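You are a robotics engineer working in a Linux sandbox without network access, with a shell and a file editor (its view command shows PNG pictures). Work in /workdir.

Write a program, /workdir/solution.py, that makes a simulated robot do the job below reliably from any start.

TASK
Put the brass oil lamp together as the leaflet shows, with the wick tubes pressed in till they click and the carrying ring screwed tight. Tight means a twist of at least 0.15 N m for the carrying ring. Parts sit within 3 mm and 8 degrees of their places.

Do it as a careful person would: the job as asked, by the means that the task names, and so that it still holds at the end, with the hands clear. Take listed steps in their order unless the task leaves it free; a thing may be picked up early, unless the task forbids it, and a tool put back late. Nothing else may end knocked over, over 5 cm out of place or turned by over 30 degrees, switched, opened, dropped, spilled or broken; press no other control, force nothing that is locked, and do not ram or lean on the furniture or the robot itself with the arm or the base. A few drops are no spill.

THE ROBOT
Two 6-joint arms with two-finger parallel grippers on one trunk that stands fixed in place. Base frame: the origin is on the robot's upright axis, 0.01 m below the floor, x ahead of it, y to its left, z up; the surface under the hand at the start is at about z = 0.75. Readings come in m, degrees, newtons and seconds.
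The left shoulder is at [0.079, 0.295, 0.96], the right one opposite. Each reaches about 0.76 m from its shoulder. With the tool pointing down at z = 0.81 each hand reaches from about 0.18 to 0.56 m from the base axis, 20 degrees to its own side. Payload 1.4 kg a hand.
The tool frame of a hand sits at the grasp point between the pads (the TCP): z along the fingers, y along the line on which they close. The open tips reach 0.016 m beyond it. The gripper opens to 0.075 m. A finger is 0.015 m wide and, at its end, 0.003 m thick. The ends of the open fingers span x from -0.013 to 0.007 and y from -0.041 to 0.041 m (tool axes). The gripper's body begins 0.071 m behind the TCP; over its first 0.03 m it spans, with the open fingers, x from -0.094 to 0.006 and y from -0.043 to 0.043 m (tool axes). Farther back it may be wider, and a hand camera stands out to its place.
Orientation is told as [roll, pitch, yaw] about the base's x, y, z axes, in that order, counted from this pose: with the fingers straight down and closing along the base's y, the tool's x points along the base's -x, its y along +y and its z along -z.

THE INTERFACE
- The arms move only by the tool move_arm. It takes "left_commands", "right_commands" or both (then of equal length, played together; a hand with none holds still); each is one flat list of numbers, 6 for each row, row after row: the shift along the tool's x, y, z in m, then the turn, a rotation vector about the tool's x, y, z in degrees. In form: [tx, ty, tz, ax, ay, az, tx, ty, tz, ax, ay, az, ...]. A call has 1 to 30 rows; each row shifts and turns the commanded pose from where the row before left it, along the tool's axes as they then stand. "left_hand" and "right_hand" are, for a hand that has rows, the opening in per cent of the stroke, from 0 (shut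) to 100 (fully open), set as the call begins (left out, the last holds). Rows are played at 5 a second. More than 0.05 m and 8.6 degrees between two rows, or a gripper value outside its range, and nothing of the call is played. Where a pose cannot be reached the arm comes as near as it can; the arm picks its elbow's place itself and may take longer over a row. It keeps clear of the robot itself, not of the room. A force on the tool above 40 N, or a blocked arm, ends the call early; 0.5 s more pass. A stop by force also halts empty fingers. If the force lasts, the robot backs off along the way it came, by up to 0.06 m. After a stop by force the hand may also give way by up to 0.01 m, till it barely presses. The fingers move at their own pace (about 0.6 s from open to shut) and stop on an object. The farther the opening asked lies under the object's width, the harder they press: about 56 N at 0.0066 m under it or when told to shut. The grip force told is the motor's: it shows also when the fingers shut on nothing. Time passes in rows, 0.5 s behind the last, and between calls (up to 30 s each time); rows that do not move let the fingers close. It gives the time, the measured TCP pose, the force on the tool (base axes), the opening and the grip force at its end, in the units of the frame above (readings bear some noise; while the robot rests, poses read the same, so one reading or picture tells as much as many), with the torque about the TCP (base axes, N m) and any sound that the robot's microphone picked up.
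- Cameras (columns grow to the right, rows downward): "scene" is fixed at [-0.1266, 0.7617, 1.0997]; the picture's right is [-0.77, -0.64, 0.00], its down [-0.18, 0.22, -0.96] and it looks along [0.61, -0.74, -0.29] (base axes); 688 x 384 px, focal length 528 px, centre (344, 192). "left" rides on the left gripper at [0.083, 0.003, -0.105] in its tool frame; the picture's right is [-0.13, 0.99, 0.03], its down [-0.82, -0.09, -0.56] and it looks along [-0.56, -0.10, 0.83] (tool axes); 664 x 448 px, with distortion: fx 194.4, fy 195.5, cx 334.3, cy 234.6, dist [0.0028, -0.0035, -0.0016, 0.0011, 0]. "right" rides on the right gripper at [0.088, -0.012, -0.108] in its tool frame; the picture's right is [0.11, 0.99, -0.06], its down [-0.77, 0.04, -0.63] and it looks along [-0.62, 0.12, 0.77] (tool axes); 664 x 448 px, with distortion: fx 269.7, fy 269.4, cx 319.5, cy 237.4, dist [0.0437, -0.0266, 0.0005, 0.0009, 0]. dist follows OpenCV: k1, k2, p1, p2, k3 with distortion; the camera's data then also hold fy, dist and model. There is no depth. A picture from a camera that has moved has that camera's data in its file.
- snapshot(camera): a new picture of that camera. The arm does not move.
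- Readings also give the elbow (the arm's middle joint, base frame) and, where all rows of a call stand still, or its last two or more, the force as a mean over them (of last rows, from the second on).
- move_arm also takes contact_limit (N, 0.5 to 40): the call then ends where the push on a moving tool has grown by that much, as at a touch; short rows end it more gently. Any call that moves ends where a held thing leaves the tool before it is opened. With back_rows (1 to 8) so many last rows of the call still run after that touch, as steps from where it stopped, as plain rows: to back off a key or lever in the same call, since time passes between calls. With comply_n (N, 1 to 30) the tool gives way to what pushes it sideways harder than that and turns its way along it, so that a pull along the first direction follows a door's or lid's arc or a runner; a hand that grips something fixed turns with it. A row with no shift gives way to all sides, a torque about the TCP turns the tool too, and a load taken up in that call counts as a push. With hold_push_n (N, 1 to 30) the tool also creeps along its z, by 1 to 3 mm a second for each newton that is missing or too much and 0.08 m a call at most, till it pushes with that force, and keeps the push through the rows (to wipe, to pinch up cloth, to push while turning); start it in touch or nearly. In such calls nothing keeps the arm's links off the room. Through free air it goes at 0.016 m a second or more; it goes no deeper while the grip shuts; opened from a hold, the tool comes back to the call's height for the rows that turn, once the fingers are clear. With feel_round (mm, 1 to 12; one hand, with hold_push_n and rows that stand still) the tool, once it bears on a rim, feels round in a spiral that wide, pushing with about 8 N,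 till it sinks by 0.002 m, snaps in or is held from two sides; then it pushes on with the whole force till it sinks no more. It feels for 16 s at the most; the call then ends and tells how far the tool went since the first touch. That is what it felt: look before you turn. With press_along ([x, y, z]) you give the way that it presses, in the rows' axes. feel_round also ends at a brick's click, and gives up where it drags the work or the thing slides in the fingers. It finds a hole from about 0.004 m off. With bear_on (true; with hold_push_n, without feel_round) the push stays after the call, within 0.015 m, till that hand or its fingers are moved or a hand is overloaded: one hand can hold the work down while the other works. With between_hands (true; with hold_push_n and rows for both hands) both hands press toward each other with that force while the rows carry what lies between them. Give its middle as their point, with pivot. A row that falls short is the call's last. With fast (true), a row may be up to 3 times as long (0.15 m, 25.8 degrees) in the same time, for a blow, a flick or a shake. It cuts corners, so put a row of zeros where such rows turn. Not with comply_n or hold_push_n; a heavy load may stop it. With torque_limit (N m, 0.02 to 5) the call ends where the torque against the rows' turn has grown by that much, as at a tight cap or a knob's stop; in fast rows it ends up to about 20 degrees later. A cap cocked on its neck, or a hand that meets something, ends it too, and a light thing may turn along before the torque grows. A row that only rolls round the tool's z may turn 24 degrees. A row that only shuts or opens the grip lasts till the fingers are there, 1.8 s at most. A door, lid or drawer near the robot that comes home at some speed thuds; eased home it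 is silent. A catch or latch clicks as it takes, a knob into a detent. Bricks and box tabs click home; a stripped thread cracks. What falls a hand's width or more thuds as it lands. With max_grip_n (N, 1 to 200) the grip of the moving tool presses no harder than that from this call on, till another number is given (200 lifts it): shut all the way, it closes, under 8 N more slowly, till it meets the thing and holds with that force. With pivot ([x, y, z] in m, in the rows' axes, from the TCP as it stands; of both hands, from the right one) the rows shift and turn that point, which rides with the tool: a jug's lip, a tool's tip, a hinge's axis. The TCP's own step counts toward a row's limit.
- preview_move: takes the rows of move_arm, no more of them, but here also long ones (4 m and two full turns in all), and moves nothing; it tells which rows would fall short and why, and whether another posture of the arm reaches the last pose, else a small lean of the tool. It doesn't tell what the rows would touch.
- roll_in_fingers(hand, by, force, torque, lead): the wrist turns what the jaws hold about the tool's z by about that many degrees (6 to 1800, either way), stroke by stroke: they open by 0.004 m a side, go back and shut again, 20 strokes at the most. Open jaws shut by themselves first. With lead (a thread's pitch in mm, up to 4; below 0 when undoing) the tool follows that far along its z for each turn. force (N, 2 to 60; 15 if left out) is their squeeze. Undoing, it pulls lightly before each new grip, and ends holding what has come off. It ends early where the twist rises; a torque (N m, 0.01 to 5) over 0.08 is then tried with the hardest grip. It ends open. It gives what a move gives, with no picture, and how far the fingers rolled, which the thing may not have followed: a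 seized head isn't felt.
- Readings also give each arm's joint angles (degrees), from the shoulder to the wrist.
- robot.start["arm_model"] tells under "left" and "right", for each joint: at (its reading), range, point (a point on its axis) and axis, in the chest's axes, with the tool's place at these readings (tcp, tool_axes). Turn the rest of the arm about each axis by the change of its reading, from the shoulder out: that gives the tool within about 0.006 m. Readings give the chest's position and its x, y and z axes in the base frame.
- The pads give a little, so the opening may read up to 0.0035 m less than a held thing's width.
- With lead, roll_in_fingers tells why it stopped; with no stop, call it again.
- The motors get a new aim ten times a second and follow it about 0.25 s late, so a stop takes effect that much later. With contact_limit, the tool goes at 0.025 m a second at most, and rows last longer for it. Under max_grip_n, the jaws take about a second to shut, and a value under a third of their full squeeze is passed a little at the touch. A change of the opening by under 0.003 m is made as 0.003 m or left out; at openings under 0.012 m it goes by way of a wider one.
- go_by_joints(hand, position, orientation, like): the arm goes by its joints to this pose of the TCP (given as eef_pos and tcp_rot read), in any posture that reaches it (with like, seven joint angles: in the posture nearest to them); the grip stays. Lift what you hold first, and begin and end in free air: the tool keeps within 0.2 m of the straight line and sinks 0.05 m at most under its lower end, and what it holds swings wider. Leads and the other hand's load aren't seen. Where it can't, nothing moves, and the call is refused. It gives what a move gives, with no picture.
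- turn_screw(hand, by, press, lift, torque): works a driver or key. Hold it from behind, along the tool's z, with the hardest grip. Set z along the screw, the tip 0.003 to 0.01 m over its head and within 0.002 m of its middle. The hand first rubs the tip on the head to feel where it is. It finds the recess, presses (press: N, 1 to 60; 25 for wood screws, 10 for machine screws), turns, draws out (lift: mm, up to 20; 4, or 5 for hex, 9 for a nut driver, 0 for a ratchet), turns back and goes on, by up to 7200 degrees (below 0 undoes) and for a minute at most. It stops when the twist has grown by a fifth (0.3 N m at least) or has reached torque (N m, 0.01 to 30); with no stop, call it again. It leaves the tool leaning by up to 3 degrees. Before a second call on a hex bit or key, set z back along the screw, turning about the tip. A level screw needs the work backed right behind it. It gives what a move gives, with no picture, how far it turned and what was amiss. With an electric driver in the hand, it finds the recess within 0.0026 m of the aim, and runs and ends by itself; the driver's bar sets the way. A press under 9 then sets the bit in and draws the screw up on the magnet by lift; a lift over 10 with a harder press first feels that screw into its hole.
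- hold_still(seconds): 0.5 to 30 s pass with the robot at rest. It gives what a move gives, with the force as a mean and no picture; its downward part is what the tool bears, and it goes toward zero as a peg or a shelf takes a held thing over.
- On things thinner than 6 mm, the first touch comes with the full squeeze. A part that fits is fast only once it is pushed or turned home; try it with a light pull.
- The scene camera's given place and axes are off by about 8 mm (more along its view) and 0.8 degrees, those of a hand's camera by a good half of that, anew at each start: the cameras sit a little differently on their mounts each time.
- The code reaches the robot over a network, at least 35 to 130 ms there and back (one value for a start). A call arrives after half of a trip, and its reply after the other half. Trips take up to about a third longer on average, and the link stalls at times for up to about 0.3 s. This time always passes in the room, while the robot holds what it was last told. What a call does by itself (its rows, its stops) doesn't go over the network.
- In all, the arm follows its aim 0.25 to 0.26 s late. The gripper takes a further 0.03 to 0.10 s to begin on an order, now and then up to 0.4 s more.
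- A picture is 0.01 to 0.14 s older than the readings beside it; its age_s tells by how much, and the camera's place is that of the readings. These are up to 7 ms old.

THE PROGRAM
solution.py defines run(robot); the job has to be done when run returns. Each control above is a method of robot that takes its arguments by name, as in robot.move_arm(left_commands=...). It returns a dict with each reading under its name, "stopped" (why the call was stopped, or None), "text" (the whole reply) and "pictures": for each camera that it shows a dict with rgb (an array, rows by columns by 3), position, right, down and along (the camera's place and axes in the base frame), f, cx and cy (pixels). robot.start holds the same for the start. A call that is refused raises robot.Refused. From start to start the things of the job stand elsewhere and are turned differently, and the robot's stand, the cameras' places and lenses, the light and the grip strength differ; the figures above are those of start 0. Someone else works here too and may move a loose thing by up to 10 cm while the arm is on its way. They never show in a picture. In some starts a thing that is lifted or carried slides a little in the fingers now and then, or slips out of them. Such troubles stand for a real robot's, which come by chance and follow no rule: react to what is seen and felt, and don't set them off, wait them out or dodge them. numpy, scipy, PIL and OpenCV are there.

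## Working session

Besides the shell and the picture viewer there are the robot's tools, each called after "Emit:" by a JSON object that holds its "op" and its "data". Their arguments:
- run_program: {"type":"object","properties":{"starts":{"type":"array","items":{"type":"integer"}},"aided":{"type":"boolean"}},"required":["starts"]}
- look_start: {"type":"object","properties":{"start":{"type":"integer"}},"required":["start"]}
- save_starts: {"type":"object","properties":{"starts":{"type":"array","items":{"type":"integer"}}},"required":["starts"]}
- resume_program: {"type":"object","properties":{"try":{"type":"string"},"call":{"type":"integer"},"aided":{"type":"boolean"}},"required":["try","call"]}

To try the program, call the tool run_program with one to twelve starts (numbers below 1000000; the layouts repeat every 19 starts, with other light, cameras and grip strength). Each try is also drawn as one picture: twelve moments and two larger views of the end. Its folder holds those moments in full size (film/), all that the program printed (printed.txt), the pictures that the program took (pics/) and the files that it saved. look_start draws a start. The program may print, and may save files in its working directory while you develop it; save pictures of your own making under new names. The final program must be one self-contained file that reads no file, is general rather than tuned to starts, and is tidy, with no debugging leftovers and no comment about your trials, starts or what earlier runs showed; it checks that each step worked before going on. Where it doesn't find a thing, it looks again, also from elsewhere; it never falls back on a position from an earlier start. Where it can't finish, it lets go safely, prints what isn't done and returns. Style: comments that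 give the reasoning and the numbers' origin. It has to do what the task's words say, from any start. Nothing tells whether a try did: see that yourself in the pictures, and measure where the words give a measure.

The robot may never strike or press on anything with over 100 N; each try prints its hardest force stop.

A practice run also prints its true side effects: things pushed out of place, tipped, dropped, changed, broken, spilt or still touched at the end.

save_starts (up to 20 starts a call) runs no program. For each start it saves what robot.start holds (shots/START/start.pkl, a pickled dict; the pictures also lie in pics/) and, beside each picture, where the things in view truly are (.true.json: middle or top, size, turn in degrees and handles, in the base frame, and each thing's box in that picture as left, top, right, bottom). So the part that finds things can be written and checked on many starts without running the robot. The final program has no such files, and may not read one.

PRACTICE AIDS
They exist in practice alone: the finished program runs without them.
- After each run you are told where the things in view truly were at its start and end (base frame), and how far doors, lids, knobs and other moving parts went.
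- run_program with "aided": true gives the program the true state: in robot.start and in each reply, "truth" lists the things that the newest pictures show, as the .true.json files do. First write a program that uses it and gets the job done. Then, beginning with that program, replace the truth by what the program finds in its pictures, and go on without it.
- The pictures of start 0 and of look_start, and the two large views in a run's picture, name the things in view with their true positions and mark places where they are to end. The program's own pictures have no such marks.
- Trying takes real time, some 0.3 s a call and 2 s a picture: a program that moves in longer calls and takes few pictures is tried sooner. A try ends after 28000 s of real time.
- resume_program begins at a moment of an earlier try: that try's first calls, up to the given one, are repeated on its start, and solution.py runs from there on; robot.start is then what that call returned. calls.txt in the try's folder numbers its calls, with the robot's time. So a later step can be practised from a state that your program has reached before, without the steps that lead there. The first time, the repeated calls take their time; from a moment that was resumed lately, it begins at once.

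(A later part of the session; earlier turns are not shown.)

```bash
cd /workdir && cat src/10_geometry.py src/20_kinematics.py src/25_solids.py src/27_parts.py
```

```text
import copy
import functools
import itertools
from collections import Counter, namedtuple

import cv2
import numpy as np
from scipy import ndimage, sparse
from scipy.spatial import ConvexHull, cKDTree
from scipy.spatial.transform import Rotation

rad, deg, norm = np.radians, np.degrees, np.linalg.norm
X, Y, Z = np.eye(3)
MM = 0.001


class Failed(Exception):
    """A step did not work; the text says why."""


# ---------------------------------------------------------------- geometry
# A pose is a 4 by 4 matrix. Most helpers also take whole arrays of them.

def unit(v):
    return np.asarray(v, float) / np.maximum(norm(v, axis=-1, keepdims=True), 1e-12)


def cross(a, b):
    """np.cross without its overhead, for the inner loops."""
    return a[..., [1, 2, 0]] * b[..., [2, 0, 1]] - a[..., [2, 0, 1]] * b[..., [1, 2, 0]]


def spin(axis, angle):
    """The turn by an angle about a unit axis, as a pose."""
    K = np.zeros(np.shape(axis)[:-1] + (4, 4))
    K[..., :3, :3] = cross(np.eye(3), np.asarray(axis)[..., None, :])
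    angle = np.asarray(angle)[..., None, None]
    return np.eye(4) + np.sin(angle) * K + (1 - np.cos(angle)) * (K @ K)


def rot(vector):
    return spin(unit(vector), norm(vector, axis=-1))[..., :3, :3]


def rotvec(R):
    return Rotation.from_matrix(R).as_rotvec()


def pose(p=(0, 0, 0), R=np.eye(3)):
    T = np.zeros(np.broadcast_shapes(np.shape(p)[:-1], np.shape(R)[:-2]) + (4, 4))
    T[..., :3, :3], T[..., :3, 3], T[..., 3, 3] = R, p, 1
    return T


def inv(T):
    R = np.swapaxes(T[..., :3, :3], -1, -2)
    return pose(-(R @ T[..., :3, 3:])[..., 0], R)


def apply(T, points):
    """One point, or each row of points, moved by each pose."""
    points = np.asarray(points, float)
    shift = T[..., None, :3, 3] if points.ndim > 1 else T[..., :3, 3]
    return points @ np.swapaxes(T[..., :3, :3], -1, -2) + shift


def shifted(T, shift):
    return pose(shift) @ T


def nudged(T, step):
    """T after a shift step[:3] and a turn step[3:] about its own origin."""
    return pose(T[..., :3, 3] + step[..., :3], rot(step[..., 3:]) @ T[..., :3, :3])


def step_between(A, B):
    """The step with which nudged() takes A to B."""
    return np.r_[B[:3, 3] - A[:3, 3], rotvec(B[:3, :3] @ A[:3, :3].T)]


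def turned(T, vector, about):
    return pose(about, rot(vector)) @ pose(-np.asarray(about)) @ T


def swing(a, b):
    """The shortest turn, as a vector, that takes direction a to direction b."""
    axis = np.cross(a, b)
    return unit(axis + 1e-9 * np.cross(a, X + 0.3 * Y)) * np.arctan2(norm(axis), np.dot(a, b))


def heading(angle):
    return np.stack([np.cos(angle), np.sin(angle), 0 * np.asarray(angle)], -1)


def azimuth(v):
    return np.arctan2(v[..., 1], v[..., 0])


def wrap(angle, period=2 * np.pi):
    return (angle + period / 2) % period - period / 2


def compass(count):
    return np.arange(count) * 2 * np.pi / count


def grid(*ranges):
    """Every combination of the ranges' values, one in each row."""
    return np.stack(np.meshgrid(*ranges, indexing="ij"), -1).reshape(-1, len(ranges)).astype(float)
# -------------------------------------------------------------- kinematics

DOWN = np.diag([-1.0, 1.0, -1.0])   # the tool's axes at orientation [0, 0, 0]
MOVING = [0, 1, 3, 4, 5, 6]         # the third of the seven joints is locked
STROKE = 0.075
PARK = rad([-38, -5, 97, 78, 90, 0])   # high and to the arm's own side
JOINT_COST = np.array([1, 1, 0.8, 0.5, 0.5, 0.4])

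# How the true arm differs from its readings: (usual value, spread) in rad, m
# and N m. The calibration finds this robot's own values.
ERRORS = {
    "zero": ([0] * 6, [.005, .006, .006, .06, .05, .06]),                   # each joint's
    "mount": ([0] * 6, [.004] * 3 + [.006] * 3),                            # the camera's
    "flex": ([0, .0007, .0003, .0053, .0125, 0], [0, .0002, .0005, .001, .002, 0]),
    "play": ([.0028, .001, .0005, .0008, .0015, .0012], [.0003] + [.0002] * 5),
    "flop": ([0, .002, 0, .0018, .0007, 0], [0, 0, 0, .0003, .0003, 0]),    # play taken up by weight
    "base": ([0] * 6, [.01] * 3 + [.012] * 3),                              # the whole arm's
}
ERROR_MEAN, ERROR_SPREAD = (np.array([e[k] for e in ERRORS.values()], float) for k in (0, 1))


def hand_pose(place, toward, lean, roll=0.0):
    """Fingers leaning from straight down toward an azimuth, the camera behind and below."""
    return pose(place) @ spin(Z, toward) @ spin(-Y, lean) @ pose(R=DOWN) @ spin(Z, roll)


class Kinematics:
    """One arm's geometry, as read and as it truly is. Lengths are those of its arm_model."""

    UPPER, FORE, CRANK, WRIST, TOOL, ASIDE = 0.264, 0.245, 0.06, 0.074, 0.1663, 0.044
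    FLANGE = np.array([[0, 0, 1.0], [0, 1, 0], [-1, 0, 0]])

    def __init__(self, name, start):
        model = start["arm_model"][name]
        self.name = name
        self.sign = np.sign(model["axis"][0][2])
        self.root = np.r_[model["point"][0][:2], 0] + np.round(start["chest position"], 3)
        self.low, self.high = rad(model["range"])[MOVING].T
        self.errors = ERROR_MEAN.copy()
        self.level = np.eye(4)   # from the calibration's frame to one whose z is square to the table
        self.mount = inv(self.read_pose(start)) @ picture_pose(start["pictures"][name])

    def read_pose(self, reply):
        R = Rotation.from_euler("xyz", reply[self.name + "_tcp_rot"], degrees=True).as_matrix()
        return pose(reply[self.name + "_eef_pos"], R @ DOWN)

    def read_joints(self, reply):
        """The joint readings (told to 0.1 degrees) sharpened by the tool's (to 0.1 mm)."""
        q = rad(reply[self.name + "_joint angles"])[MOVING]
        weight = 1 / np.repeat([1e-4, 7e-4], 3) ** 2
        J = self.jacobian(q)
        miss = step_between(self.forward(q), self.read_pose(reply))
        return q + np.linalg.solve(J.T * weight @ J + np.eye(6) / 5.5e-4 ** 2, J.T @ (weight * miss))

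    def chain(self, q):
        """A point on each joint's axis, these axes, and the tool's pose."""
        s = self.sign
        local = np.array([s * Z, Y, Y, Y, -s * Z, s * X])
        links = spin(local, q - np.array([0, 0, 1, 0, 1, 0]) * np.pi / 2)
        links[..., :3, 3] = [self.root, 0.02 * X, self.UPPER * Z, (self.FORE, 0, self.CRANK), self.WRIST * X, 0 * X]
        for k in range(1, 6):
            links[..., k, :, :] = links[..., k - 1, :, :] @ links[..., k, :, :]
        tool = links[..., 5, :, :] @ pose((self.TOOL, 0, -self.ASIDE), self.FLANGE)
        return links[..., :3, 3], (links[..., :3, :3] @ local[..., None])[..., 0], tool

    def forward(self, q):
        return self.chain(q)[2]

    def jacobian(self, q, point=(0, 0, 0)):
        """How a point of the tool shifts, and the tool turns, with each joint."""
        points, axes, T = self.chain(q)
        return np.swapaxes(np.concatenate([cross(axes, apply(T, [point]) - points), axes], -1), -1, -2)

    def inverse(self, T):
        """Joint angles (elbow up) of a faultless arm for a pose; NaN beyond its length."""
        s = self.sign
        wrist = apply(T, (-self.ASIDE, 0, -self.TOOL)) - self.root
        turn = azimuth(wrist)
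        T = spin(Z, -turn) @ T
        dip, side = np.arctan2(-T[..., 2, 2], T[..., 0, 2]), np.arcsin(np.clip(T[..., 1, 2], -1, 1))
        out = norm(wrist[..., :2], axis=-1) - 0.02 - self.WRIST * np.cos(dip)
        up = wrist[..., 2] + self.WRIST * np.sin(dip)
        fore = np.hypot(self.FORE, self.CRANK)
        c = (out ** 2 + up ** 2 - self.UPPER ** 2 - fore ** 2) / (2 * self.UPPER * fore)
        bend = np.arccos(np.where(np.abs(c) <= 1, c, np.nan))
        q2 = np.arctan2(out, up) - np.arctan2(fore * np.sin(bend), self.UPPER + fore * c)
        q3 = bend + np.arctan2(self.CRANK, self.FORE)
        roll = spin(Z, -side) @ spin(Y, -dip) @ T
        return np.stack([s * turn, q2, q3, dip - q2 - q3 + np.pi / 2, np.pi / 2 - s * side,
                         s * np.arctan2(roll[..., 2, 1], roll[..., 1, 1])], -1)

    def gravity(self, q):
        """The joints' torques from the links' weights (kg, typical of an arm of this size)."""
        points, axes, T = self.chain(q)
        masses = np.array([1.47, 0.98, 0.47, 0.4, 0.6])
        ends = np.concatenate([points[..., 2:5, :], points[..., 4:, :] + 0.1 * T[..., None, :3, 2]], -2)
        centres = points[..., 1:, :] + np.c_[[.5, .5, .8, .35, .75]] * (ends - points[..., 1:, :])
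        levers = cross(axes[..., None, :], centres[..., None, :, :] - points[..., None, :])[..., 2]
        return -9.81 * np.triu(levers, -1) @ masses

    def by_base(self, q):
        """How the whole arm's error shows in the joints: to first order, and 0.14 rad at most."""
        J = self.jacobian(q)
        motion = np.zeros(J.shape) + np.eye(6)
        motion[..., :3, 3:] = cross(self.forward(q)[..., None, :3, 3] - (0.4, 0, 0.9), np.eye(3))
        Jt = np.swapaxes(J, -1, -2)
        effect = np.linalg.solve(Jt @ J + 1e-6 * np.eye(6), Jt @ motion)
        return effect / np.maximum(1, np.abs(effect @ self.errors[5]).max(-1) / 0.14)[..., None, None]

    def offsets(self, q, slack=0.0):
        """True joint angles less the readings q. slack (-1 to 1) is each gear's place in its play."""
        zero, _, flex, play, flop, base = self.errors
        torque = self.gravity(q)
        return zero + flex * torque + flop * np.tanh(torque / 0.02) - play * slack + self.by_base(q) @ base

    def true_pose(self, q, slack=0.0):
        return self.level @ self.forward(q + self.offsets(q, slack))

    def camera_mount(self):
        return nudged(self.mount, self.errors[1])

    def camera_model(self, q, slack, extra=0.0):
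        """The camera's true pose, and its derivatives by the errors and by extra joint offsets."""
        true, mount, torque = q + self.offsets(q, slack) + extra, self.camera_mount(), self.gravity(q)
        tool, J = self.level @ self.forward(true), self.jacobian(true, mount[:3, 3])
        by_errors = np.hstack([J, np.kron(np.eye(2), tool[:3, :3]), J * torque, -J * slack,
                               J * np.tanh(torque / 0.02), J @ self.by_base(q)])
        return tool @ mount, by_errors, J

    def joints_for(self, T, rounds=6):
        """The readings at which the tool is truly at T; NaN beyond the arm's length."""
        q = true = self.inverse(inv(self.level) @ T)
        for _ in range(rounds):
            q = true - self.offsets(np.nan_to_num(q, nan=1.0))
        return q

    def leeway(self, q):
        """How far the joints are from their ends. The elbow's end is taken well short of
        straight (14 degrees), where the arm would lose its way."""
        spare = np.minimum(q - np.maximum(self.low, [-9, -9, rad(26), -9, -9, -9]), self.high - q)
        return np.nan_to_num(spare.min(-1), nan=-1.0)

    def balls(self, q, hand):
        """Centres and radii of the hand's balls, and of some more that fill the links."""
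        points, axes, T = self.chain(q + self.offsets(q))
        shares = np.linspace(0, 1, 7)[:, None]
        elbow, fore, wrist = (points[..., k:k + 1, :] for k in (2, 3, 4))
        links = [elbow + shares * (fore - elbow), wrist - 0.055 * self.sign * axes[..., 4:5, :]]
        centres = np.concatenate([apply(T, hand[:, :3])] + links, -2)
        return apply(self.level, centres), np.r_[hand[:, 3], np.full(8, 0.045)]
# ------------------------------------------------------------------ solids

class Solid:
    """A body made of convex lumps, each given by its corners."""

    def __init__(self, lumps):
        self.lumps = [np.asarray(lump, float) for lump in lumps]
        ends, sides, planes = [], [], []
        for lump in self.lumps:
            hull = ConvexHull(lump)
            face, corner = np.nonzero(hull.neighbors > np.arange(hull.nsimplex)[:, None])
            normals = hull.equations[np.c_[face, hull.neighbors[face, corner]], :3]
            bent = (normals[:, 0] * normals[:, 1]).sum(1) < 1 - 1e-7
            ends.append(lump[hull.simplices[face[:, None], (corner[:, None] + [1, 2]) % 3]][bent])
            sides.append(normals[bent])
            planes.append(np.unique(hull.equations.round(7), axis=0))
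        self.ends, self.sides, self.planes = (np.concatenate(a) for a in (ends, sides, planes))
        self.first = np.cumsum([0] + [len(p) for p in planes[:-1]])
        self.corners = np.vstack(self.lumps)
        self.middle = (self.corners.min(0) + self.corners.max(0)) / 2
        self.radius = norm(self.corners - self.middle, axis=1).max()

    def depth(self, points):
        """How deep points lie in the solid; below zero outside."""
        return -np.maximum.reduceat(points @ self.planes[:, :3].T + self.planes[:, 3], self.first, -1).min(-1)

    def first_hit(self, eye, points, skin=0.0):
        """Where rays from the eye (0) through points (1) enter the solid; inf if they pass it.
        The solid counts as thicker by skin."""
        hit = np.full(len(points), np.inf)
        near = norm(cross(unit(points - eye), self.middle - eye), axis=1) < self.radius + abs(skin)
        slope = np.float32((points[near] - eye) @ self.planes[:, :3].T + 1e-12)
        at = np.float32(skin - self.planes[:, :3] @ eye - self.planes[:, 3]) / slope
        enter = np.maximum.reduceat(np.where(slope < 0, at, 0), self.first, 1)
        leave = np.minimum.reduceat(np.where(slope > 0, at, np.inf), self.first, 1)
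        hit[near] = np.where(enter < leave, enter, np.inf).min(1)
        return hit

    def edges(self, eye, spacing):
        """Points on the rims and sharp creases that face the eye, hidden or not: their places,
        the edges' directions, the outward directions, and which of them are on rims."""
        facing = np.einsum("nka,na->nk", self.sides, eye - self.ends[:, 0]) > 0
        rim = facing[:, 0] != facing[:, 1]
        chosen = np.flatnonzero(rim | facing.all(1) & ((self.sides[:, 0] * self.sides[:, 1]).sum(1) < 0.5))
        along = self.ends[chosen, 1] - self.ends[chosen, 0]
        length = norm(cross(along, unit(eye - self.ends[chosen, 0])), axis=1) + 1e-9
        marks = np.arange(spacing / 2, length.sum(), spacing)
        k = np.searchsorted(length.cumsum(), marks)
        points = self.ends[chosen[k], 1] - along[k] * ((length.cumsum()[k] - marks) / length[k])[:, None]
        return points, unit(along[k]), unit(self.sides[chosen[k]].sum(1)), rim[chosen[k]]

    def surface(self):
        return thinned(np.vstack([face_points(lump) for lump in self.lumps]), 0.003)

    @functools.cache
    def layer(self, gap):
        """Points that lie about this far off its faces, or under them."""
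        points = np.vstack([p + gap * unit(p - p.mean(0)) for p in map(face_points, self.lumps)])
        return points[self.depth(points) < -gap / 2] if gap > 0 else points


def face_points(lump):
    """Points about 3 mm apart on a lump's faces."""
    triangles = lump[ConvexHull(lump).simplices]
    count = min(150, int(norm(triangles - np.roll(triangles, 1, 1), axis=2).max() / 0.002) + 2)
    shares = grid(np.arange(count + 1), np.arange(count + 1)) / count
    shares = np.c_[shares, 1 - shares.sum(1)][shares.sum(1) <= 1]
    return thinned(np.vstack([lump, (shares @ triangles).reshape(-1, 3)]), 0.003)


def thinned(points, spacing):
    cells = np.int64(np.floor(points / spacing)) @ [1, 2 ** 20, 2 ** 40]
    return points[np.unique(cells, return_index=True)[1]]


def picked(points, count):
    return points[np.linspace(0, len(points) - 1, count).astype(int)]


def lathed(*profile):
    """A lump turned about z from pairs of radius and height (mm)."""
    radii, heights = np.reshape(profile, (-1, 2)).T
    circle = heading(compass(4 * int(3 + np.sqrt(radii.max()))))
    return (radii[:, None, None] * circle + heights[:, None, None] * Z).reshape(-1, 3) * MM


def block(xs, ys, zs):
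    return grid(xs, ys, zs) * MM


# The gripper in tool axes (mm), measured in the other hand's pictures. A finger is a wedge:
# at each z it spans from its slanted back edge to x = 6, and has this thickness.
FINGER_Z, FINGER_BACK, FINGER_THICK = np.array(
    [(-66, -94, 25), (-53, -94, 24), (-33, -57, 15.5), (-10, -29, 6.5), (16, -5, 3)], float).T
FINGER = Solid([np.vstack([block((FINGER_BACK[i], 6), (0, FINGER_THICK[i]), [FINGER_Z[i]]) for i in (k, k + 1)])
                for k in range(4)])
FINGERS = FINGER, Solid([lump * (1, -1, 1) for lump in FINGER.lumps])
PALM = Solid([block((-94, 6), (-43, 43), (-65, -87)), lathed(29, -87, 29, -200) - 0.044 * X])
CAMERA = Solid([block((-20, 88), (-5, 5), (-118, -128)), block((74, 102), (-12, 12), (-107, -135))])
# The plate that bears the arms, in the base frame; in pieces, as a camera sees only some of it.
STAND = Solid([block((90, 166), (y, y + 86), (792, 860)) for y in range(-430, 430, 86)])


def hand_solids(tool, opening):
    return [(FINGERS[0], tool @ pose(Y * opening / 2)), (FINGERS[1], tool @ pose(-Y * opening / 2)), (PALM, tool)]


def hand_balls(opening):
    """Balls (x, y, z, radius) that fill the hand, for keeping it clear of things."""
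    finger = []
    for z in (14.5, 11, 7, 3, -2, -8, -14, -22, -32, -44, -56):
        r = np.interp(z, FINGER_Z, FINGER_THICK) / 2
        back = np.interp(z, FINGER_Z, FINGER_BACK) + r
        finger += [(x, 500 * opening + r, z, r) for x in np.linspace(back, 6 - r, int(-back / (2 + r)) + 2)]
    finger = np.array(finger)
    return MM * np.vstack([finger, finger * (1, -1, 1, 1),
                           grid(np.linspace(-85, -3, 5), np.linspace(-34, 34, 5), [-77], [12]),
                           grid([-44], [0], [-110, -140, -175], [32]),
                           grid(np.arange(-5, 70, 10), [0], [-123], [7]), [(88, 0, -121, 17), (-85, 0, -98, 18)]])
# ------------------------------------------------------------------- parts
# Shapes in mm, measured in close-up pictures. Each stands on z = 0 as it does in the lamp.

def bore(radius, top):
    """A hole's mouth, as a plug that stands just proud so that its rim counts as an edge."""
    return lathed(radius, top - 2, radius, top + 0.03)


def piped(*stations):
    """Lumps of a bent bar in the x-z plane, from triples of x, z and radius."""
    ball = unit(np.delete(grid(*[(-1, 0, 1)] * 3), 13, 0)) * 1.04
    ends = [MM * (r * ball + (x, 0, z)) for x, z, r in np.reshape(stations, (-1, 3))]
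    return [np.vstack(pair) for pair in zip(ends, ends[1:])]


def sector(*profile):
    """A sixteenth of a ring whose section is given by pairs of radius and height."""
    return MM * np.array([r * heading(side * np.pi / 16) + z * Z for r, z in np.reshape(profile, (-1, 2)) for side in (-1, 1)])


def repeated(lumps, count):
    return [apply(spin(Z, angle), lump) for angle in compass(count) for lump in lumps]


ROD_TOP, SPOUT, SPOUT_TOP, ARM_END, ARM_END_TOP = 204.8, 61.5, 31.2, 94.2, 17.3
DISH_FLOOR = (10, 10.5, 21, 39, 46, 49, 50), (19.5, 3, 3, 7, 13.7, 13.7, 0)   # radii, and heights there
SHIELD_PLATE = [(x * side, y, z) for x, z in ((9, 17), (22.5, 30), (24.7, 35), (24.7, 55.5), (23, 58), (0.7, 71))
                for side in (-1, 1) for y in (-1.1, 1.1)]
LUMPS = {
    "foot": [lathed(68.5, 0, 69, 4, 60, 7.5), lathed(59.5, 6.6, 57.6, 12.8, 48.6, 15.2, 16.8, 21),
             lathed(16.7, 21, 14.9, 27.2), lathed(3.8, 26, 3.8, 186, 3.5, 202, 2.8, ROD_TOP)],
    "baluster": [lathed(13.8, 0, 13.7, 2.5, 9.2, 5.2), lathed(9, 5.2, 16.2, 12.4, 17.1, 15.7, 16.3, 23.3, 9, 35.3),
                 lathed(8.8, 32, 9.3, 38.6), lathed(9.2, 38.5, 12.8, 41.4, 12.8, 45), bore(4.1, 45)],
    "dish": [lathed(20.8, 0, 37, 4.4, 44.4, 7.7, 49, 13.7), lathed(10.4, 3, 10.4, 19.5), bore(4, 19.5)],
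    "hollow dish": [lathed(20.8, 0, 24, 3), lathed(10.4, 3, 10.4, 19.5)]
    + repeated([sector(20.8, 0, 20.8, 3, 41, 6, 39, 8), sector(41, 6, 39, 8, 46, 13.7, 49, 13.7)], 16),
    "ball": [lathed(9.8, 0, 9.8, 21.5), lathed(9.8, 2, 13.9, 6.3, 13.9, 15.4, 10.5, 19.5), bore(4, 21.5)],
    "font": [lathed(16, 0, 24.9, 7.4, 28.1, 15.2, 28, 26.5, 21.9, 33), lathed(21.7, 31, 21.7, 37.1), bore(4, 37.1)]
    + repeated(piped(26, 12.7, 6.3, 45, 10.2, 5.4, 59, 16.2, 5)
               + [lump + SPOUT * MM * X for lump in (lathed(6, 12.2, 9, 18.2, 9, SPOUT_TOP), bore(4.8, SPOUT_TOP))], 4),
    "lid": [lathed(23.3, 0, 23.5, 2.4, 15.1, 7.6), lathed(16, 7, 14.3, 9.7, 8.8, 11.9),
            lathed(8.8, 10, 8.8, 21.5), bore(4, 21.5)],
    "tube": [lathed(3.7, 0, 4.6, 1.6, 4.6, 11), lathed(8, 9.5, 8, 19.4), lathed(3.5, 18, 3.5, 28.2),
             lathed(2.6, 27, 2.6, 32.2)],
    "cap": [lathed(7.5, 0, 7.5, 13.9, 2.2, 23), lathed(2.2, 22.8, 3.3, 25.2, 2.5, 26.6, 0.7, 27.6)],
    "arm": [lathed(9.8, 24.3, 9.8, 42.1), bore(4, 42.1)]
    + repeated(piped(9, 30.3, 2.7, 37, 31.8, 2.7, 58, 20.8, 2.7, 72, 10.3, 2.7, 78, 8.8, 2.7, 88, 8.8, 2.7)
               + [block((ARM_END - w, ARM_END + w), (-w, w), zs) for w, zs in
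                  ((7, (0, ARM_END_TOP)), (3.8, (15, ARM_END_TOP + 0.03)))], 2),
    "shield": [np.array(SHIELD_PLATE) * MM, block((-9, 9), (-5.4, 5.4), (13, 17)),
               block((-3.4, 3.4), (-3.4, 3.4), (0, 14))],
    "ring": [lathed(9.6, 0, 9.7, 15, 4.8, 21.3)]
    + piped([(15.5 * np.sin(a), 34.9 - 15.5 * np.cos(a), 3.2) for a in np.linspace(0, 2 * np.pi, 17)]),
}
MASS = {"foot": 1.1, "baluster": .23, "dish": .22, "ball": .09, "font": .36, "lid": .09, "tube": .025, "cap": .018,
        "arm": .12, "shield": .05, "ring": .06}


@functools.cache
def shape_of(kind, scale):
    return Solid([lump * scale for lump in LUMPS[kind]])


class Thing:
    """One part of the lamp and where it is believed to be."""

    def __init__(self, kind, T, scale):
        self.kind, self.T, self.scale = kind, T, scale
        self.mass, self.in_hand = MASS[kind] * scale ** 3, None

    @property
    def shape(self):
        return shape_of(self.kind, self.scale)

    @property
    def body(self):
        """The shape as it hides and hinders; for its outline the dish counts as filled."""
        return shape_of("hollow dish" if self.kind == "dish" else self.kind, self.scale)

    @property
    def middle(self):
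        return apply(self.T, self.shape.middle)

    def at(self, x, y, z):
        """Where a point of its shape (mm) is."""
        return apply(self.T, np.array([x, y, z]) * MM * self.scale)

    @property
    def surface(self):
        return apply(self.T, self.body.surface)

    @property
    def lowest(self):
        return apply(self.T, self.shape.corners)[:, 2].min()
```

```bash
cd /workdir && cat src/40_arm.py src/45_space.py src/65_grips.py
```

```text
# ------------------------------------------------------------------ motion

class Arm(Kinematics):
    """One arm and its hand. Poses are true ones, joint angles are as read.

    A joint is a soft spring with dry friction: it slides only while its aim leads it by
    more than its lag, and sticks otherwise. So joints that are to move get that lead,
    and the others are aimed at where they stand, which leaves them still."""

    STIFFNESS = np.array([80, 80, 80, 10, 10, 10.0])                 # N m / rad
    LAG = np.array([.0075, .005, 0, .011, .0135, .0133])             # rad, unloaded
    LAG_BY_LOAD = np.array([0, .00235, .00325, .006, .010, 0])       # rad / N m
    SAG_BY_LOAD = np.array([0, -.0007, 0, 0, -.014, 0])              # rad / N m
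    # Steps finer than a stick-slip jump are made by taps of one row. A tap moves a joint
    # by TAP_GAIN of what it has beyond the lag and TAP_FLOOR.
    TAP_FLOOR = np.array([.010, .016, .012, .011, .007, .006])
    TAP_GAIN = np.array([.4, .75, 1.0, .42, .4, .4])

    def __init__(self, name, rig):
        super().__init__(name, rig.robot.start)
        self.rig = rig
        self.slack = np.zeros(6)
        self.tap_floor = np.array([self.TAP_FLOOR] * 2)
        self.aim = self.held = None
        self.read(rig.robot.start)

    def read(self, reply):
        self.q = self.read_joints(reply)
        self.opening = reply[self.name + "_opening"]
        self.force = np.array(reply[self.name + "_ft_force"])
        if self.held:
            self.held.T = self.tool @ self.held.in_hand

    @property
    def tool(self):
        return self.true_pose(self.q, self.slack)

    def friction(self, q):
        """The middle of each joint's sticking band (as a lead of the aim), and its half width."""
        torque, load = self.gravity(q), self.held.mass * self.load_per_kg(q) if self.held else 0
        return self.SAG_BY_LOAD * torque - load / self.STIFFNESS, self.LAG + self.LAG_BY_LOAD * np.abs(torque + load)

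    def load_per_kg(self, q):
        return -9.81 * self.jacobian(q, apply(self.held.in_hand, self.held.shape.middle))[2]

    def weigh(self, goal):
        """Corrects the held part's mass by how far the joints have sagged from where they were sent."""
        sag = self.load_per_kg(self.q) / self.STIFFNESS
        self.held.mass += sag @ (self.q - self.joints_for(goal)) / (sag @ sag + (0.003 / (0.3 * self.held.mass)) ** 2)

    def anchor(self):
        """Rows add up and their roundings with them; this sets the aim anew, to where the arm is."""
        aim = self.forward(self.q + self.friction(self.q)[0])
        angles = Rotation.from_matrix(aim[:3, :3] @ DOWN).as_euler("xyz", degrees=True)
        self.rig.call("go_by_joints", hand=self.name, position=aim[:3, 3].tolist(), orientation=angles.tolist())
        self.aim = aim

    def play(self, aims, opening=None, **options):
        """Aims the joints at these angles, one row each."""
        if self.aim is None:
            self.anchor()
        rows = []
        for q in aims:
            start, end = self.aim, self.forward(np.clip(q, self.low + 0.005, self.high - 0.005))
            step = step_between(start, end)
            count = int(max(norm(step[:3]) / 0.049, norm(step[3:]) / rad(8.5))) + 1
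            for k in range(count):
                row = inv(self.aim) @ nudged(start, step * (k + 1) / count)
                rows.append(np.r_[row[:3, 3].round(4), deg(rotvec(row[:3, :3])).round(2)])
                self.aim = self.aim @ pose(rows[-1][:3], rot(rad(rows[-1][3:])))
        if opening is not None:
            options[self.name + "_hand"] = float(np.clip(100 * opening / STROKE, 0, 100))
        for part in np.array_split(rows, -(-len(rows) // 30)):
            reply = self.rig.call("move_arm", **{self.name + "_commands": part.ravel().tolist()}, **options)
            if reply["stopped"] or "out of reach" in reply["text"]:
                self.aim = None
                raise Failed(f"the {self.name} arm was stopped: {reply['stopped'] or 'out of reach'}")
        return reply

    def follow(self, path, rest=1, **options):
        """Takes the joints along a path, one row for each of its points."""
        path = np.vstack([self.q, path])
        moves = np.ptp(path, axis=0) > 0.003   # less than that is under the least jump
        way, aims = np.zeros(6), []
        for before, q in zip(path, path[1:]):
            way = np.where(np.abs(q - before) > 1e-5, np.sign(q - before), way) * moves
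            self.slack = np.clip(self.slack + (q - before) * moves / self.errors[3], -1, 1)
            middle, lag = self.friction(q)
            aims.append(np.where(moves, q, self.q) + middle + way * lag)
        return self.play(aims + aims[-1:] * rest, **options)

    def sweep(self, start, goal):
        """The path that is straight in the joints, in rows of 0.045 m and 8 degrees at most."""
        marks = [self.forward(start + (goal - start) * t) for t in np.linspace(0, 1, 5)]
        steps = np.array([step_between(a, b) for a, b in zip(marks, marks[1:])])
        count = int(4 * max(norm(steps[:, :3], axis=1).max() / 0.045, norm(steps[:, 3:], axis=1).max() / rad(8))) + 1
        shares = np.cumsum(np.r_[0.5, np.ones(count - 1), 0.5, 0.2])
        return start + np.outer(shares / shares[-1], goal - start)

    def line(self, goal, pace=0.012):
        """The joints' path for a straight move at about pace (m a row); None if out of reach."""
        start = self.true_pose(self.q)
        step = step_between(start, goal)
        count = int(max(norm(step[:3]), 0.2 * norm(step[3:])) / pace) + 2
        path = self.joints_for(nudged(start, np.outer(1 - np.linspace(1, 0, count + 1)[1:] ** 1.4, step)))
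        return path if self.leeway(path).min() > rad(1) else None

    def glide(self, goal, pace=0.012, **options):
        path = self.line(goal, pace)
        if path is None:
            raise Failed(f"a straight move is out of the {self.name} arm's reach")
        return self.follow(path, **options)

    def tap(self, steps):
        """Moves joints by a few thousandths of a radian, and learns how hard to tap them."""
        before, way = self.q, np.sign(steps)
        middle, lag = self.friction(before)
        at = (np.int32(way > 0), np.arange(6))
        wide = np.abs(steps) > 0.014
        rest = before + middle + wide * (steps + way * lag)
        extra = np.abs(steps) / self.TAP_GAIN
        self.play([before + middle, np.where(wide, rest, rest + way * (lag + self.tap_floor[at] + extra)), rest])
        moved = (self.q - before) * way
        lesson = np.where(moved < 4e-4, np.minimum(extra, 0.004), 0.35 * (extra - moved / self.TAP_GAIN))
        self.tap_floor[at] = np.clip(self.tap_floor[at] + lesson * np.abs(way) * ~wide,
                                     self.TAP_FLOOR - 0.02, self.TAP_FLOOR + 0.03)
        self.slack = np.clip(self.slack + way * np.maximum(moved, 0) / self.errors[3], -1, 1)

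    def push(self, point, force):
        """Presses with a force (N) at a point of the tool that already bears on something, and eases
        off. Each joint is led by just what its spring needs, so the push has no sideways part."""
        torque = self.jacobian(self.q + self.errors[0], point)[:3].T @ force
        middle, lag = self.friction(self.q)
        lead = torque / self.STIFFNESS + lag * np.tanh(torque / 2)
        self.play(self.q + middle + np.outer(np.r_[np.linspace(0.1, 1, 8), 1, 1, 1, np.linspace(0.8, 0, 5)], lead))

    def trim(self, point, goal, across, along=0.0015, tries=10):
        """Brings a point of the tool to a goal, within a level and an upright tolerance.

        The wrist's joints have the shortest levers and do the level part, the shoulder
        the upright one. Tells whether it got there."""
        self.tap_floor += 0.5 * (self.TAP_FLOOR - self.tap_floor)   # the lessons hold nearby only
        for attempt in range(tries + 1):
            miss = goal - apply(self.tool, point)
            if norm(miss[:2]) <= across and abs(miss[2]) <= along:
                return True
            J = self.jacobian(self.q + self.errors[0], point)[:3]
            steps = np.zeros(6)
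            steps[3:5] = np.linalg.solve(J[:2, 3:5].T @ J[:2, 3:5] + 0.02 ** 2 * np.eye(2), J[:2, 3:5].T @ miss[:2])
            if abs(miss[2] - J[2] @ steps) > 0.8 * along:
                steps[[1, 3, 4]] = np.linalg.solve(J[:, [1, 3, 4]], miss)
            steps[np.abs(steps) * norm(J, axis=0) < 0.5 * min(across, along)] = 0
            if attempt == tries or not steps.any():
                return False
            self.tap(steps * min(1, 0.06 / np.abs(steps).max()))


class Rig:
    """The robot: both arms, their cameras and the microphone."""

    def __init__(self, robot):
        self.robot = robot
        self.arms = [Arm(name, self) for name in ("left", "right")]
        self.landmarks = None
        self.heard = ""

    def call(self, control, **arguments):
        reply = getattr(self.robot, control)(**arguments)
        for arm in self.arms:
            arm.read(reply)
        self.heard += reply.get("heard") or ""
        return reply

    def other(self, arm):
        return self.arms[arm is self.arms[0]]

    def look(self, arm):
        picture = self.robot.snapshot(camera=arm.name)["pictures"][arm.name]
        view = View(picture, arm, arm.q, arm.slack, arm.opening)
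        if self.landmarks:
            other = self.other(arm)
            view.hiders = hand_solids(other.tool, other.opening) + [(CAMERA, other.tool), (STAND, np.eye(4))]
            self.landmarks.locate(view)
            view.classify()
        return view
# ---------------------------------------------------------------- planning

class Space:
    """The room that one arm has, with its present load, among points and over the table."""

    ROOMY = 0.025   # kept in travel: a moving arm cuts corners by up to 15 mm

    def __init__(self, arm, points, floor, load, other_posture):
        self.arm, self.floor = arm, floor
        self.tree = cKDTree(points, balanced_tree=False)
        self.load = np.zeros((0, 4)) if load is None else np.c_[load, np.full(len(load), MM)]
        other = arm.rig.other(arm)
        centres, radii = other.balls(other_posture, hand_balls(other.opening))
        shell = unit(np.delete(grid(*[(-1, 0, 1)] * 3), 13, 0))
        self.other = cKDTree((centres[:, None] + radii[:, None, None] * shell).reshape(-1, 3))

    def distance(self, points, limit):
        return np.minimum(self.tree.query(points, distance_upper_bound=limit)[0],
                          self.other.query(points, distance_upper_bound=limit + 0.01)[0] - 0.01)

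    def clearance(self, q, opening=None, enough=ROOMY):
        """The least gap at each of these postures; gaps over enough are not told apart. In travel,
        height counts for a third, which keeps the hand over any part that is not yet known."""
        hand = np.vstack([hand_balls(self.arm.opening if opening is None else opening), self.load])
        centres, radii = self.arm.balls(q, hand)
        gaps = np.empty(centres.shape[:-1])
        for kind in (radii < 0.008, radii >= 0.008):
            gaps[..., kind] = self.distance(centres[..., kind, :], radii[kind].max() + enough)
        height = (centres[..., 2] - radii - self.floor) / (3 if enough == self.ROOMY else 1)
        return np.minimum(np.minimum(gaps - radii, height).min(-1), enough)

    def passable(self, start, goal, opening):
        """Whether a sweep is free. Where an end is tight, the gap has to grow away from it."""
        count = 2 * len(self.arm.sweep(start, goal)) + 1
        shares = (1 - np.cos(np.linspace(0, np.pi, count))) / 2
        path = start + np.outer(shares, goal - start)
        if self.clearance(path[count // 6::count // 3], opening, 0.002).min() <= 0:
            return False
        gaps, way = self.clearance(path, opening), 0.015 * (count - 5) * shares
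        wanted = np.minimum(gaps[0] + 0.12 * way, gaps[-1] + 0.12 * way[::-1])
        return np.all(gaps >= np.minimum(0.8 * self.ROOMY, wanted - 0.2 * np.abs(wanted)))

    def route(self, goal, opening=None):
        """The postures through which to sweep to a goal, by way of raised ones; None if blocked."""
        start = self.arm.q
        lifts = [(0, -a, b, a - b - c, 0, 0) for a, b, c in
                 ((.12, 0, 0), (.25, -.05, 0), (.3, .3, 0), (.4, -.2, .3), (.7, .3, .1), (.7, -.1, .5), (0, -.4, .3))]
        nodes = np.array([start + share * (goal - start) + lift for share in (0, 0.5, 1) for lift in lifts])
        nodes = np.clip(nodes, np.maximum(self.arm.low + 0.03, [-9, -0.6, -9, -9, -9, -9]), self.arm.high - 0.03)
        nodes = np.vstack([start, goal, nodes[self.clearance(nodes, opening) >= 0.8 * self.ROOMY], PARK])
        lengths = norm((nodes[:, None] - nodes) * JOINT_COST, axis=2) + 0.05
        free = set()
        for _ in range(60):
            total, before = sparse.csgraph.dijkstra(lengths, indices=0, return_predecessors=True)
            if np.isinf(total[1]):
                break
            chain = [1]
            while chain[0]:
                chain.insert(0, before[chain[0]])
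            for a, b in zip(chain, chain[1:]):
                if (a, b) not in free and not self.passable(nodes[a], nodes[b], opening):
                    lengths[a, b] = np.inf
                    break
                free.add((a, b))
            else:
                return nodes[chain]
        return None

    def travel(self, goal, opening=None):
        """Goes to a posture, setting the fingers on the way. Tells whether there was a way."""
        stops = self.route(goal, max(self.arm.opening, opening or 0))
        if stops is not None:
            self.arm.anchor()
            self.arm.follow(np.vstack([self.arm.sweep(a, b) for a, b in zip(stops, stops[1:])]), 2, opening=opening)
        return stops is not None
# ------------------------------------------------------------------- grips

ROUND, FLAT, ENDS = np.array([(1, 1, 0), (0, 1, 0), (0, 0, 1)])   # the axes of a part along which fingers can close

# A place to hold a part by: its middle and width (mm), the kind of faces, how far beyond the TCP it
# is to lie (mm), the best lean of the fingers from the part's axis, the squeeze (N), a cost, and
# how far toward the fingers' slanted edge it is to lie (mm).
Hold = namedtuple("Hold", "spot width faces depth lean squeeze cost aside", defaults=[0, 0])
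HOLDS = {
    "foot": [Hold((0, 0, 85), 7.7, ROUND, 0, 66, 56)],
    "baluster": [Hold((0, 0, 43), 27, ROUND, 8, 60, 30), Hold((0, 0, 43), 26, ROUND, 13, 60, 30, 3),
                 Hold((0, 0, 19), 34, ROUND, 10, 60, 30, 2)],
    "dish": [Hold((0, 0, 15), 20.8, ROUND, 11, 48, 30), Hold((0, 0, 17), 20.8, ROUND, 13, 48, 30, 3)],
    "ball": [Hold((0, 0, 11), 27.8, ROUND, 10, 44, 25), Hold((0, 0, 14), 27.8, ROUND, 14, 44, 25, 3)],
    "font": [Hold((0, 0, 22), 56, ROUND, 8, 35, 40)],
    "tube": [Hold((0, 0, 15.5), 15.5, ROUND, 12, 76, 30), Hold((0, 0, 16), 32, ENDS, 12, 90, 15, 6)],
    "cap": [Hold((0, 0, 9), 15, ROUND, 12, 25, 15), Hold((0, 0, 11), 15, ROUND, 14, 25, 15, 3)],
    "lid": [Hold((0, 0, 17), 17.6, ROUND, 11, 30, 25), Hold((0, 0, 19), 17.6, ROUND, 13, 30, 25, 3)],
    "arm": [Hold((0, 0, 35), 19.6, ROUND, 9, 30, 40), Hold((0, 0, 40), 19.6, ROUND, 14, 20, 40, 2.5),
            Hold((ARM_END, 0, 10), 14, FLAT, 11, 45, 56, 8), Hold((-ARM_END, 0, 10), 14, FLAT, 11, 45, 56, 8)],
    "ring": [Hold((0, 0, 35), 6.4, FLAT, 4, 20, 25, 0, 6)],
    "shield": [Hold((0, 0, 50), 2.2, FLAT, 2, 25, 25, 0, 4)],
}

# Where a part is to go: its possible poses with their costs, and how far above them it is when it
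# begins to go in. mouth is the height on the part of what goes in first, rod that of the rod's top.
Site = namedtuple("Site", "goals costs rise mouth rod", defaults=[0.0, 0.0])
# One way to do it: the tool's pose in the part's frame, and the number of the goal.
Grip = namedtuple("Grip", "arm hold tool goal cost")


def opening_for(hold):
    return min(STROKE, (hold.width + 16) * MM)


def grips_on(thing, hold):
    """Poses of the tool in a part's frame, and what speaks against each."""
    along = azimuth(thing.T[:3, 0 if abs(thing.T[2, 2]) > 0.9 else 2])
    toward, lean, roll = grid(along + compass(24), rad(np.arange(-32, 81, 4)), rad([0, -30, 30, -90, 90])).T
    tools = inv(thing.T) @ hand_pose(thing.at(*hold.spot), toward, lean, roll) @ pose(MM * (X * hold.aside - Z * hold.depth))
    askew = np.arccos(np.clip(norm(tools[:, :3, 1] * hold.faces, axis=1), 0, 1))
    lean = np.arctan2(-tools[:, 2, 0], -tools[:, 2, 2])
    costs = hold.cost + askew / 0.08 + np.minimum(3, ((lean - rad(hold.lean)) / 0.35) ** 2)
    return tools[askew < 0.55], costs[askew < 0.55]


def squeezed(thing, hold, tool):
    """A part's pose in the hand, once the fingers have centred it and turned its faces to theirs."""
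    T = inv(tool)
    spot = apply(T, np.multiply(hold.spot, MM * thing.scale))
    return shifted(turned(T, swing(T[:3, :3] @ unit(tool[:3, 1] * hold.faces), Y), spot), -spot[1] * Y)


def comfort(space, tools, costs, opening, approach, count):
    """Adds to costs that of bringing the tool to each pose from the like one in approach; inf where
    it cannot be. Only so many of the most promising are looked at."""
    arm, total = space.arm, np.full(len(tools), np.inf)
    T = np.stack([tools, (3 * tools + approach) / 4, approach], 1)
    q = arm.inverse(T) - arm.errors[0]
    rough = np.where(arm.leeway(q).min(1) > -0.15, costs + strain(arm, q).max(1), np.inf)
    order = np.argsort(rough)[:min(count, np.isfinite(rough).sum())]
    for some in np.array_split(order, len(order) // 40 + 1):
        q = arm.joints_for(T[some], 3)
        within = arm.leeway(q).min(1) > 0.03
        some, q = some[within], q[within]
        gaps = space.clearance(q, opening, 0.008)
        tight = ((0.008 - gaps) / 0.006).mean(1) + np.where(gaps.min(1) < 0.5 * MM, np.inf, 0)
        total[some] = costs[some] + tight + strain(arm, q).max(1) + 0.5 * np.cos(q[:, 0, 4]) ** 2
    return total


def picking(space, thing, hold, tools, costs):
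    return comfort(space, thing.T @ tools, costs, opening_for(hold), thing.T @ tools @ pose(-0.04 * Z), 400)


def headroom(in_hand):
    """How far the rod can come through a held part before it nears the palm."""
    return PALM.first_hit(in_hand[:3, 3], apply(in_hand, [Z]), 0.007)[0]


def placing(space, site, hold, in_hand):
    """The cost of bringing a held part to each goal of a site."""
    drop = max(0, site.rod - headroom(in_hand))
    tools = site.goals @ inv(in_hand)
    costs = site.costs + (drop / 0.02) ** 2 + np.zeros(len(tools))
    if site.rise:   # the hand's own camera should see the part go in
        eyes, mouths = apply(tools, space.arm.mount[:3, 3]), apply(site.goals, Z * site.mouth)
        sight = mouths + Z * site.rise + np.linspace(0.15, 0.9, 15)[:, None, None] * (eyes - mouths)
        costs += 2.5 * (space.distance(sight, 0.01).min(0) < 0.006)
    return comfort(space, shifted(tools, Z * drop), costs, opening_for(hold) - 0.005,
                   shifted(tools, Z * (site.rise + 0.022)), 80)


def best_grip(thing, site, here, there):
    """The cheapest grip for one arm, given its room at the part's place and at the site; or None."""
    best = Grip(None, None, None, None, np.inf)
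    for hold in HOLDS[thing.kind]:
        if hold.cost < best.cost and (hold.cost < 5 or site.rise == 0):   # makeshift holds are for the table only
            tools, costs = grips_on(thing, hold)
            if thing.kind == "ring" and site.rise:   # at this lean the wrist stands over it, and can turn it
                costs[np.abs(tools[:, 2, 0] + np.sin(rad(hold.lean))) > 0.1] = np.inf
            costs = picking(here, thing, hold, tools, costs)
            tried = set()
            for k in itertools.takewhile(lambda k: costs[k] < best.cost and len(tried) < 80, np.argsort(costs)):
                in_hand = squeezed(thing, hold, tools[k])
                way = tuple(np.round(in_hand[:3, [0, 2] if thing.kind in FOLD else 2].ravel() * 16))
                if way not in tried:
                    tried.add(way)
                    total = costs[k] + placing(there, site, hold, in_hand)
                    if total.min() < best.cost:
                        best = Grip(here.arm, hold, tools[k], np.argmin(total), total.min())
    return best if best.arm else None
```

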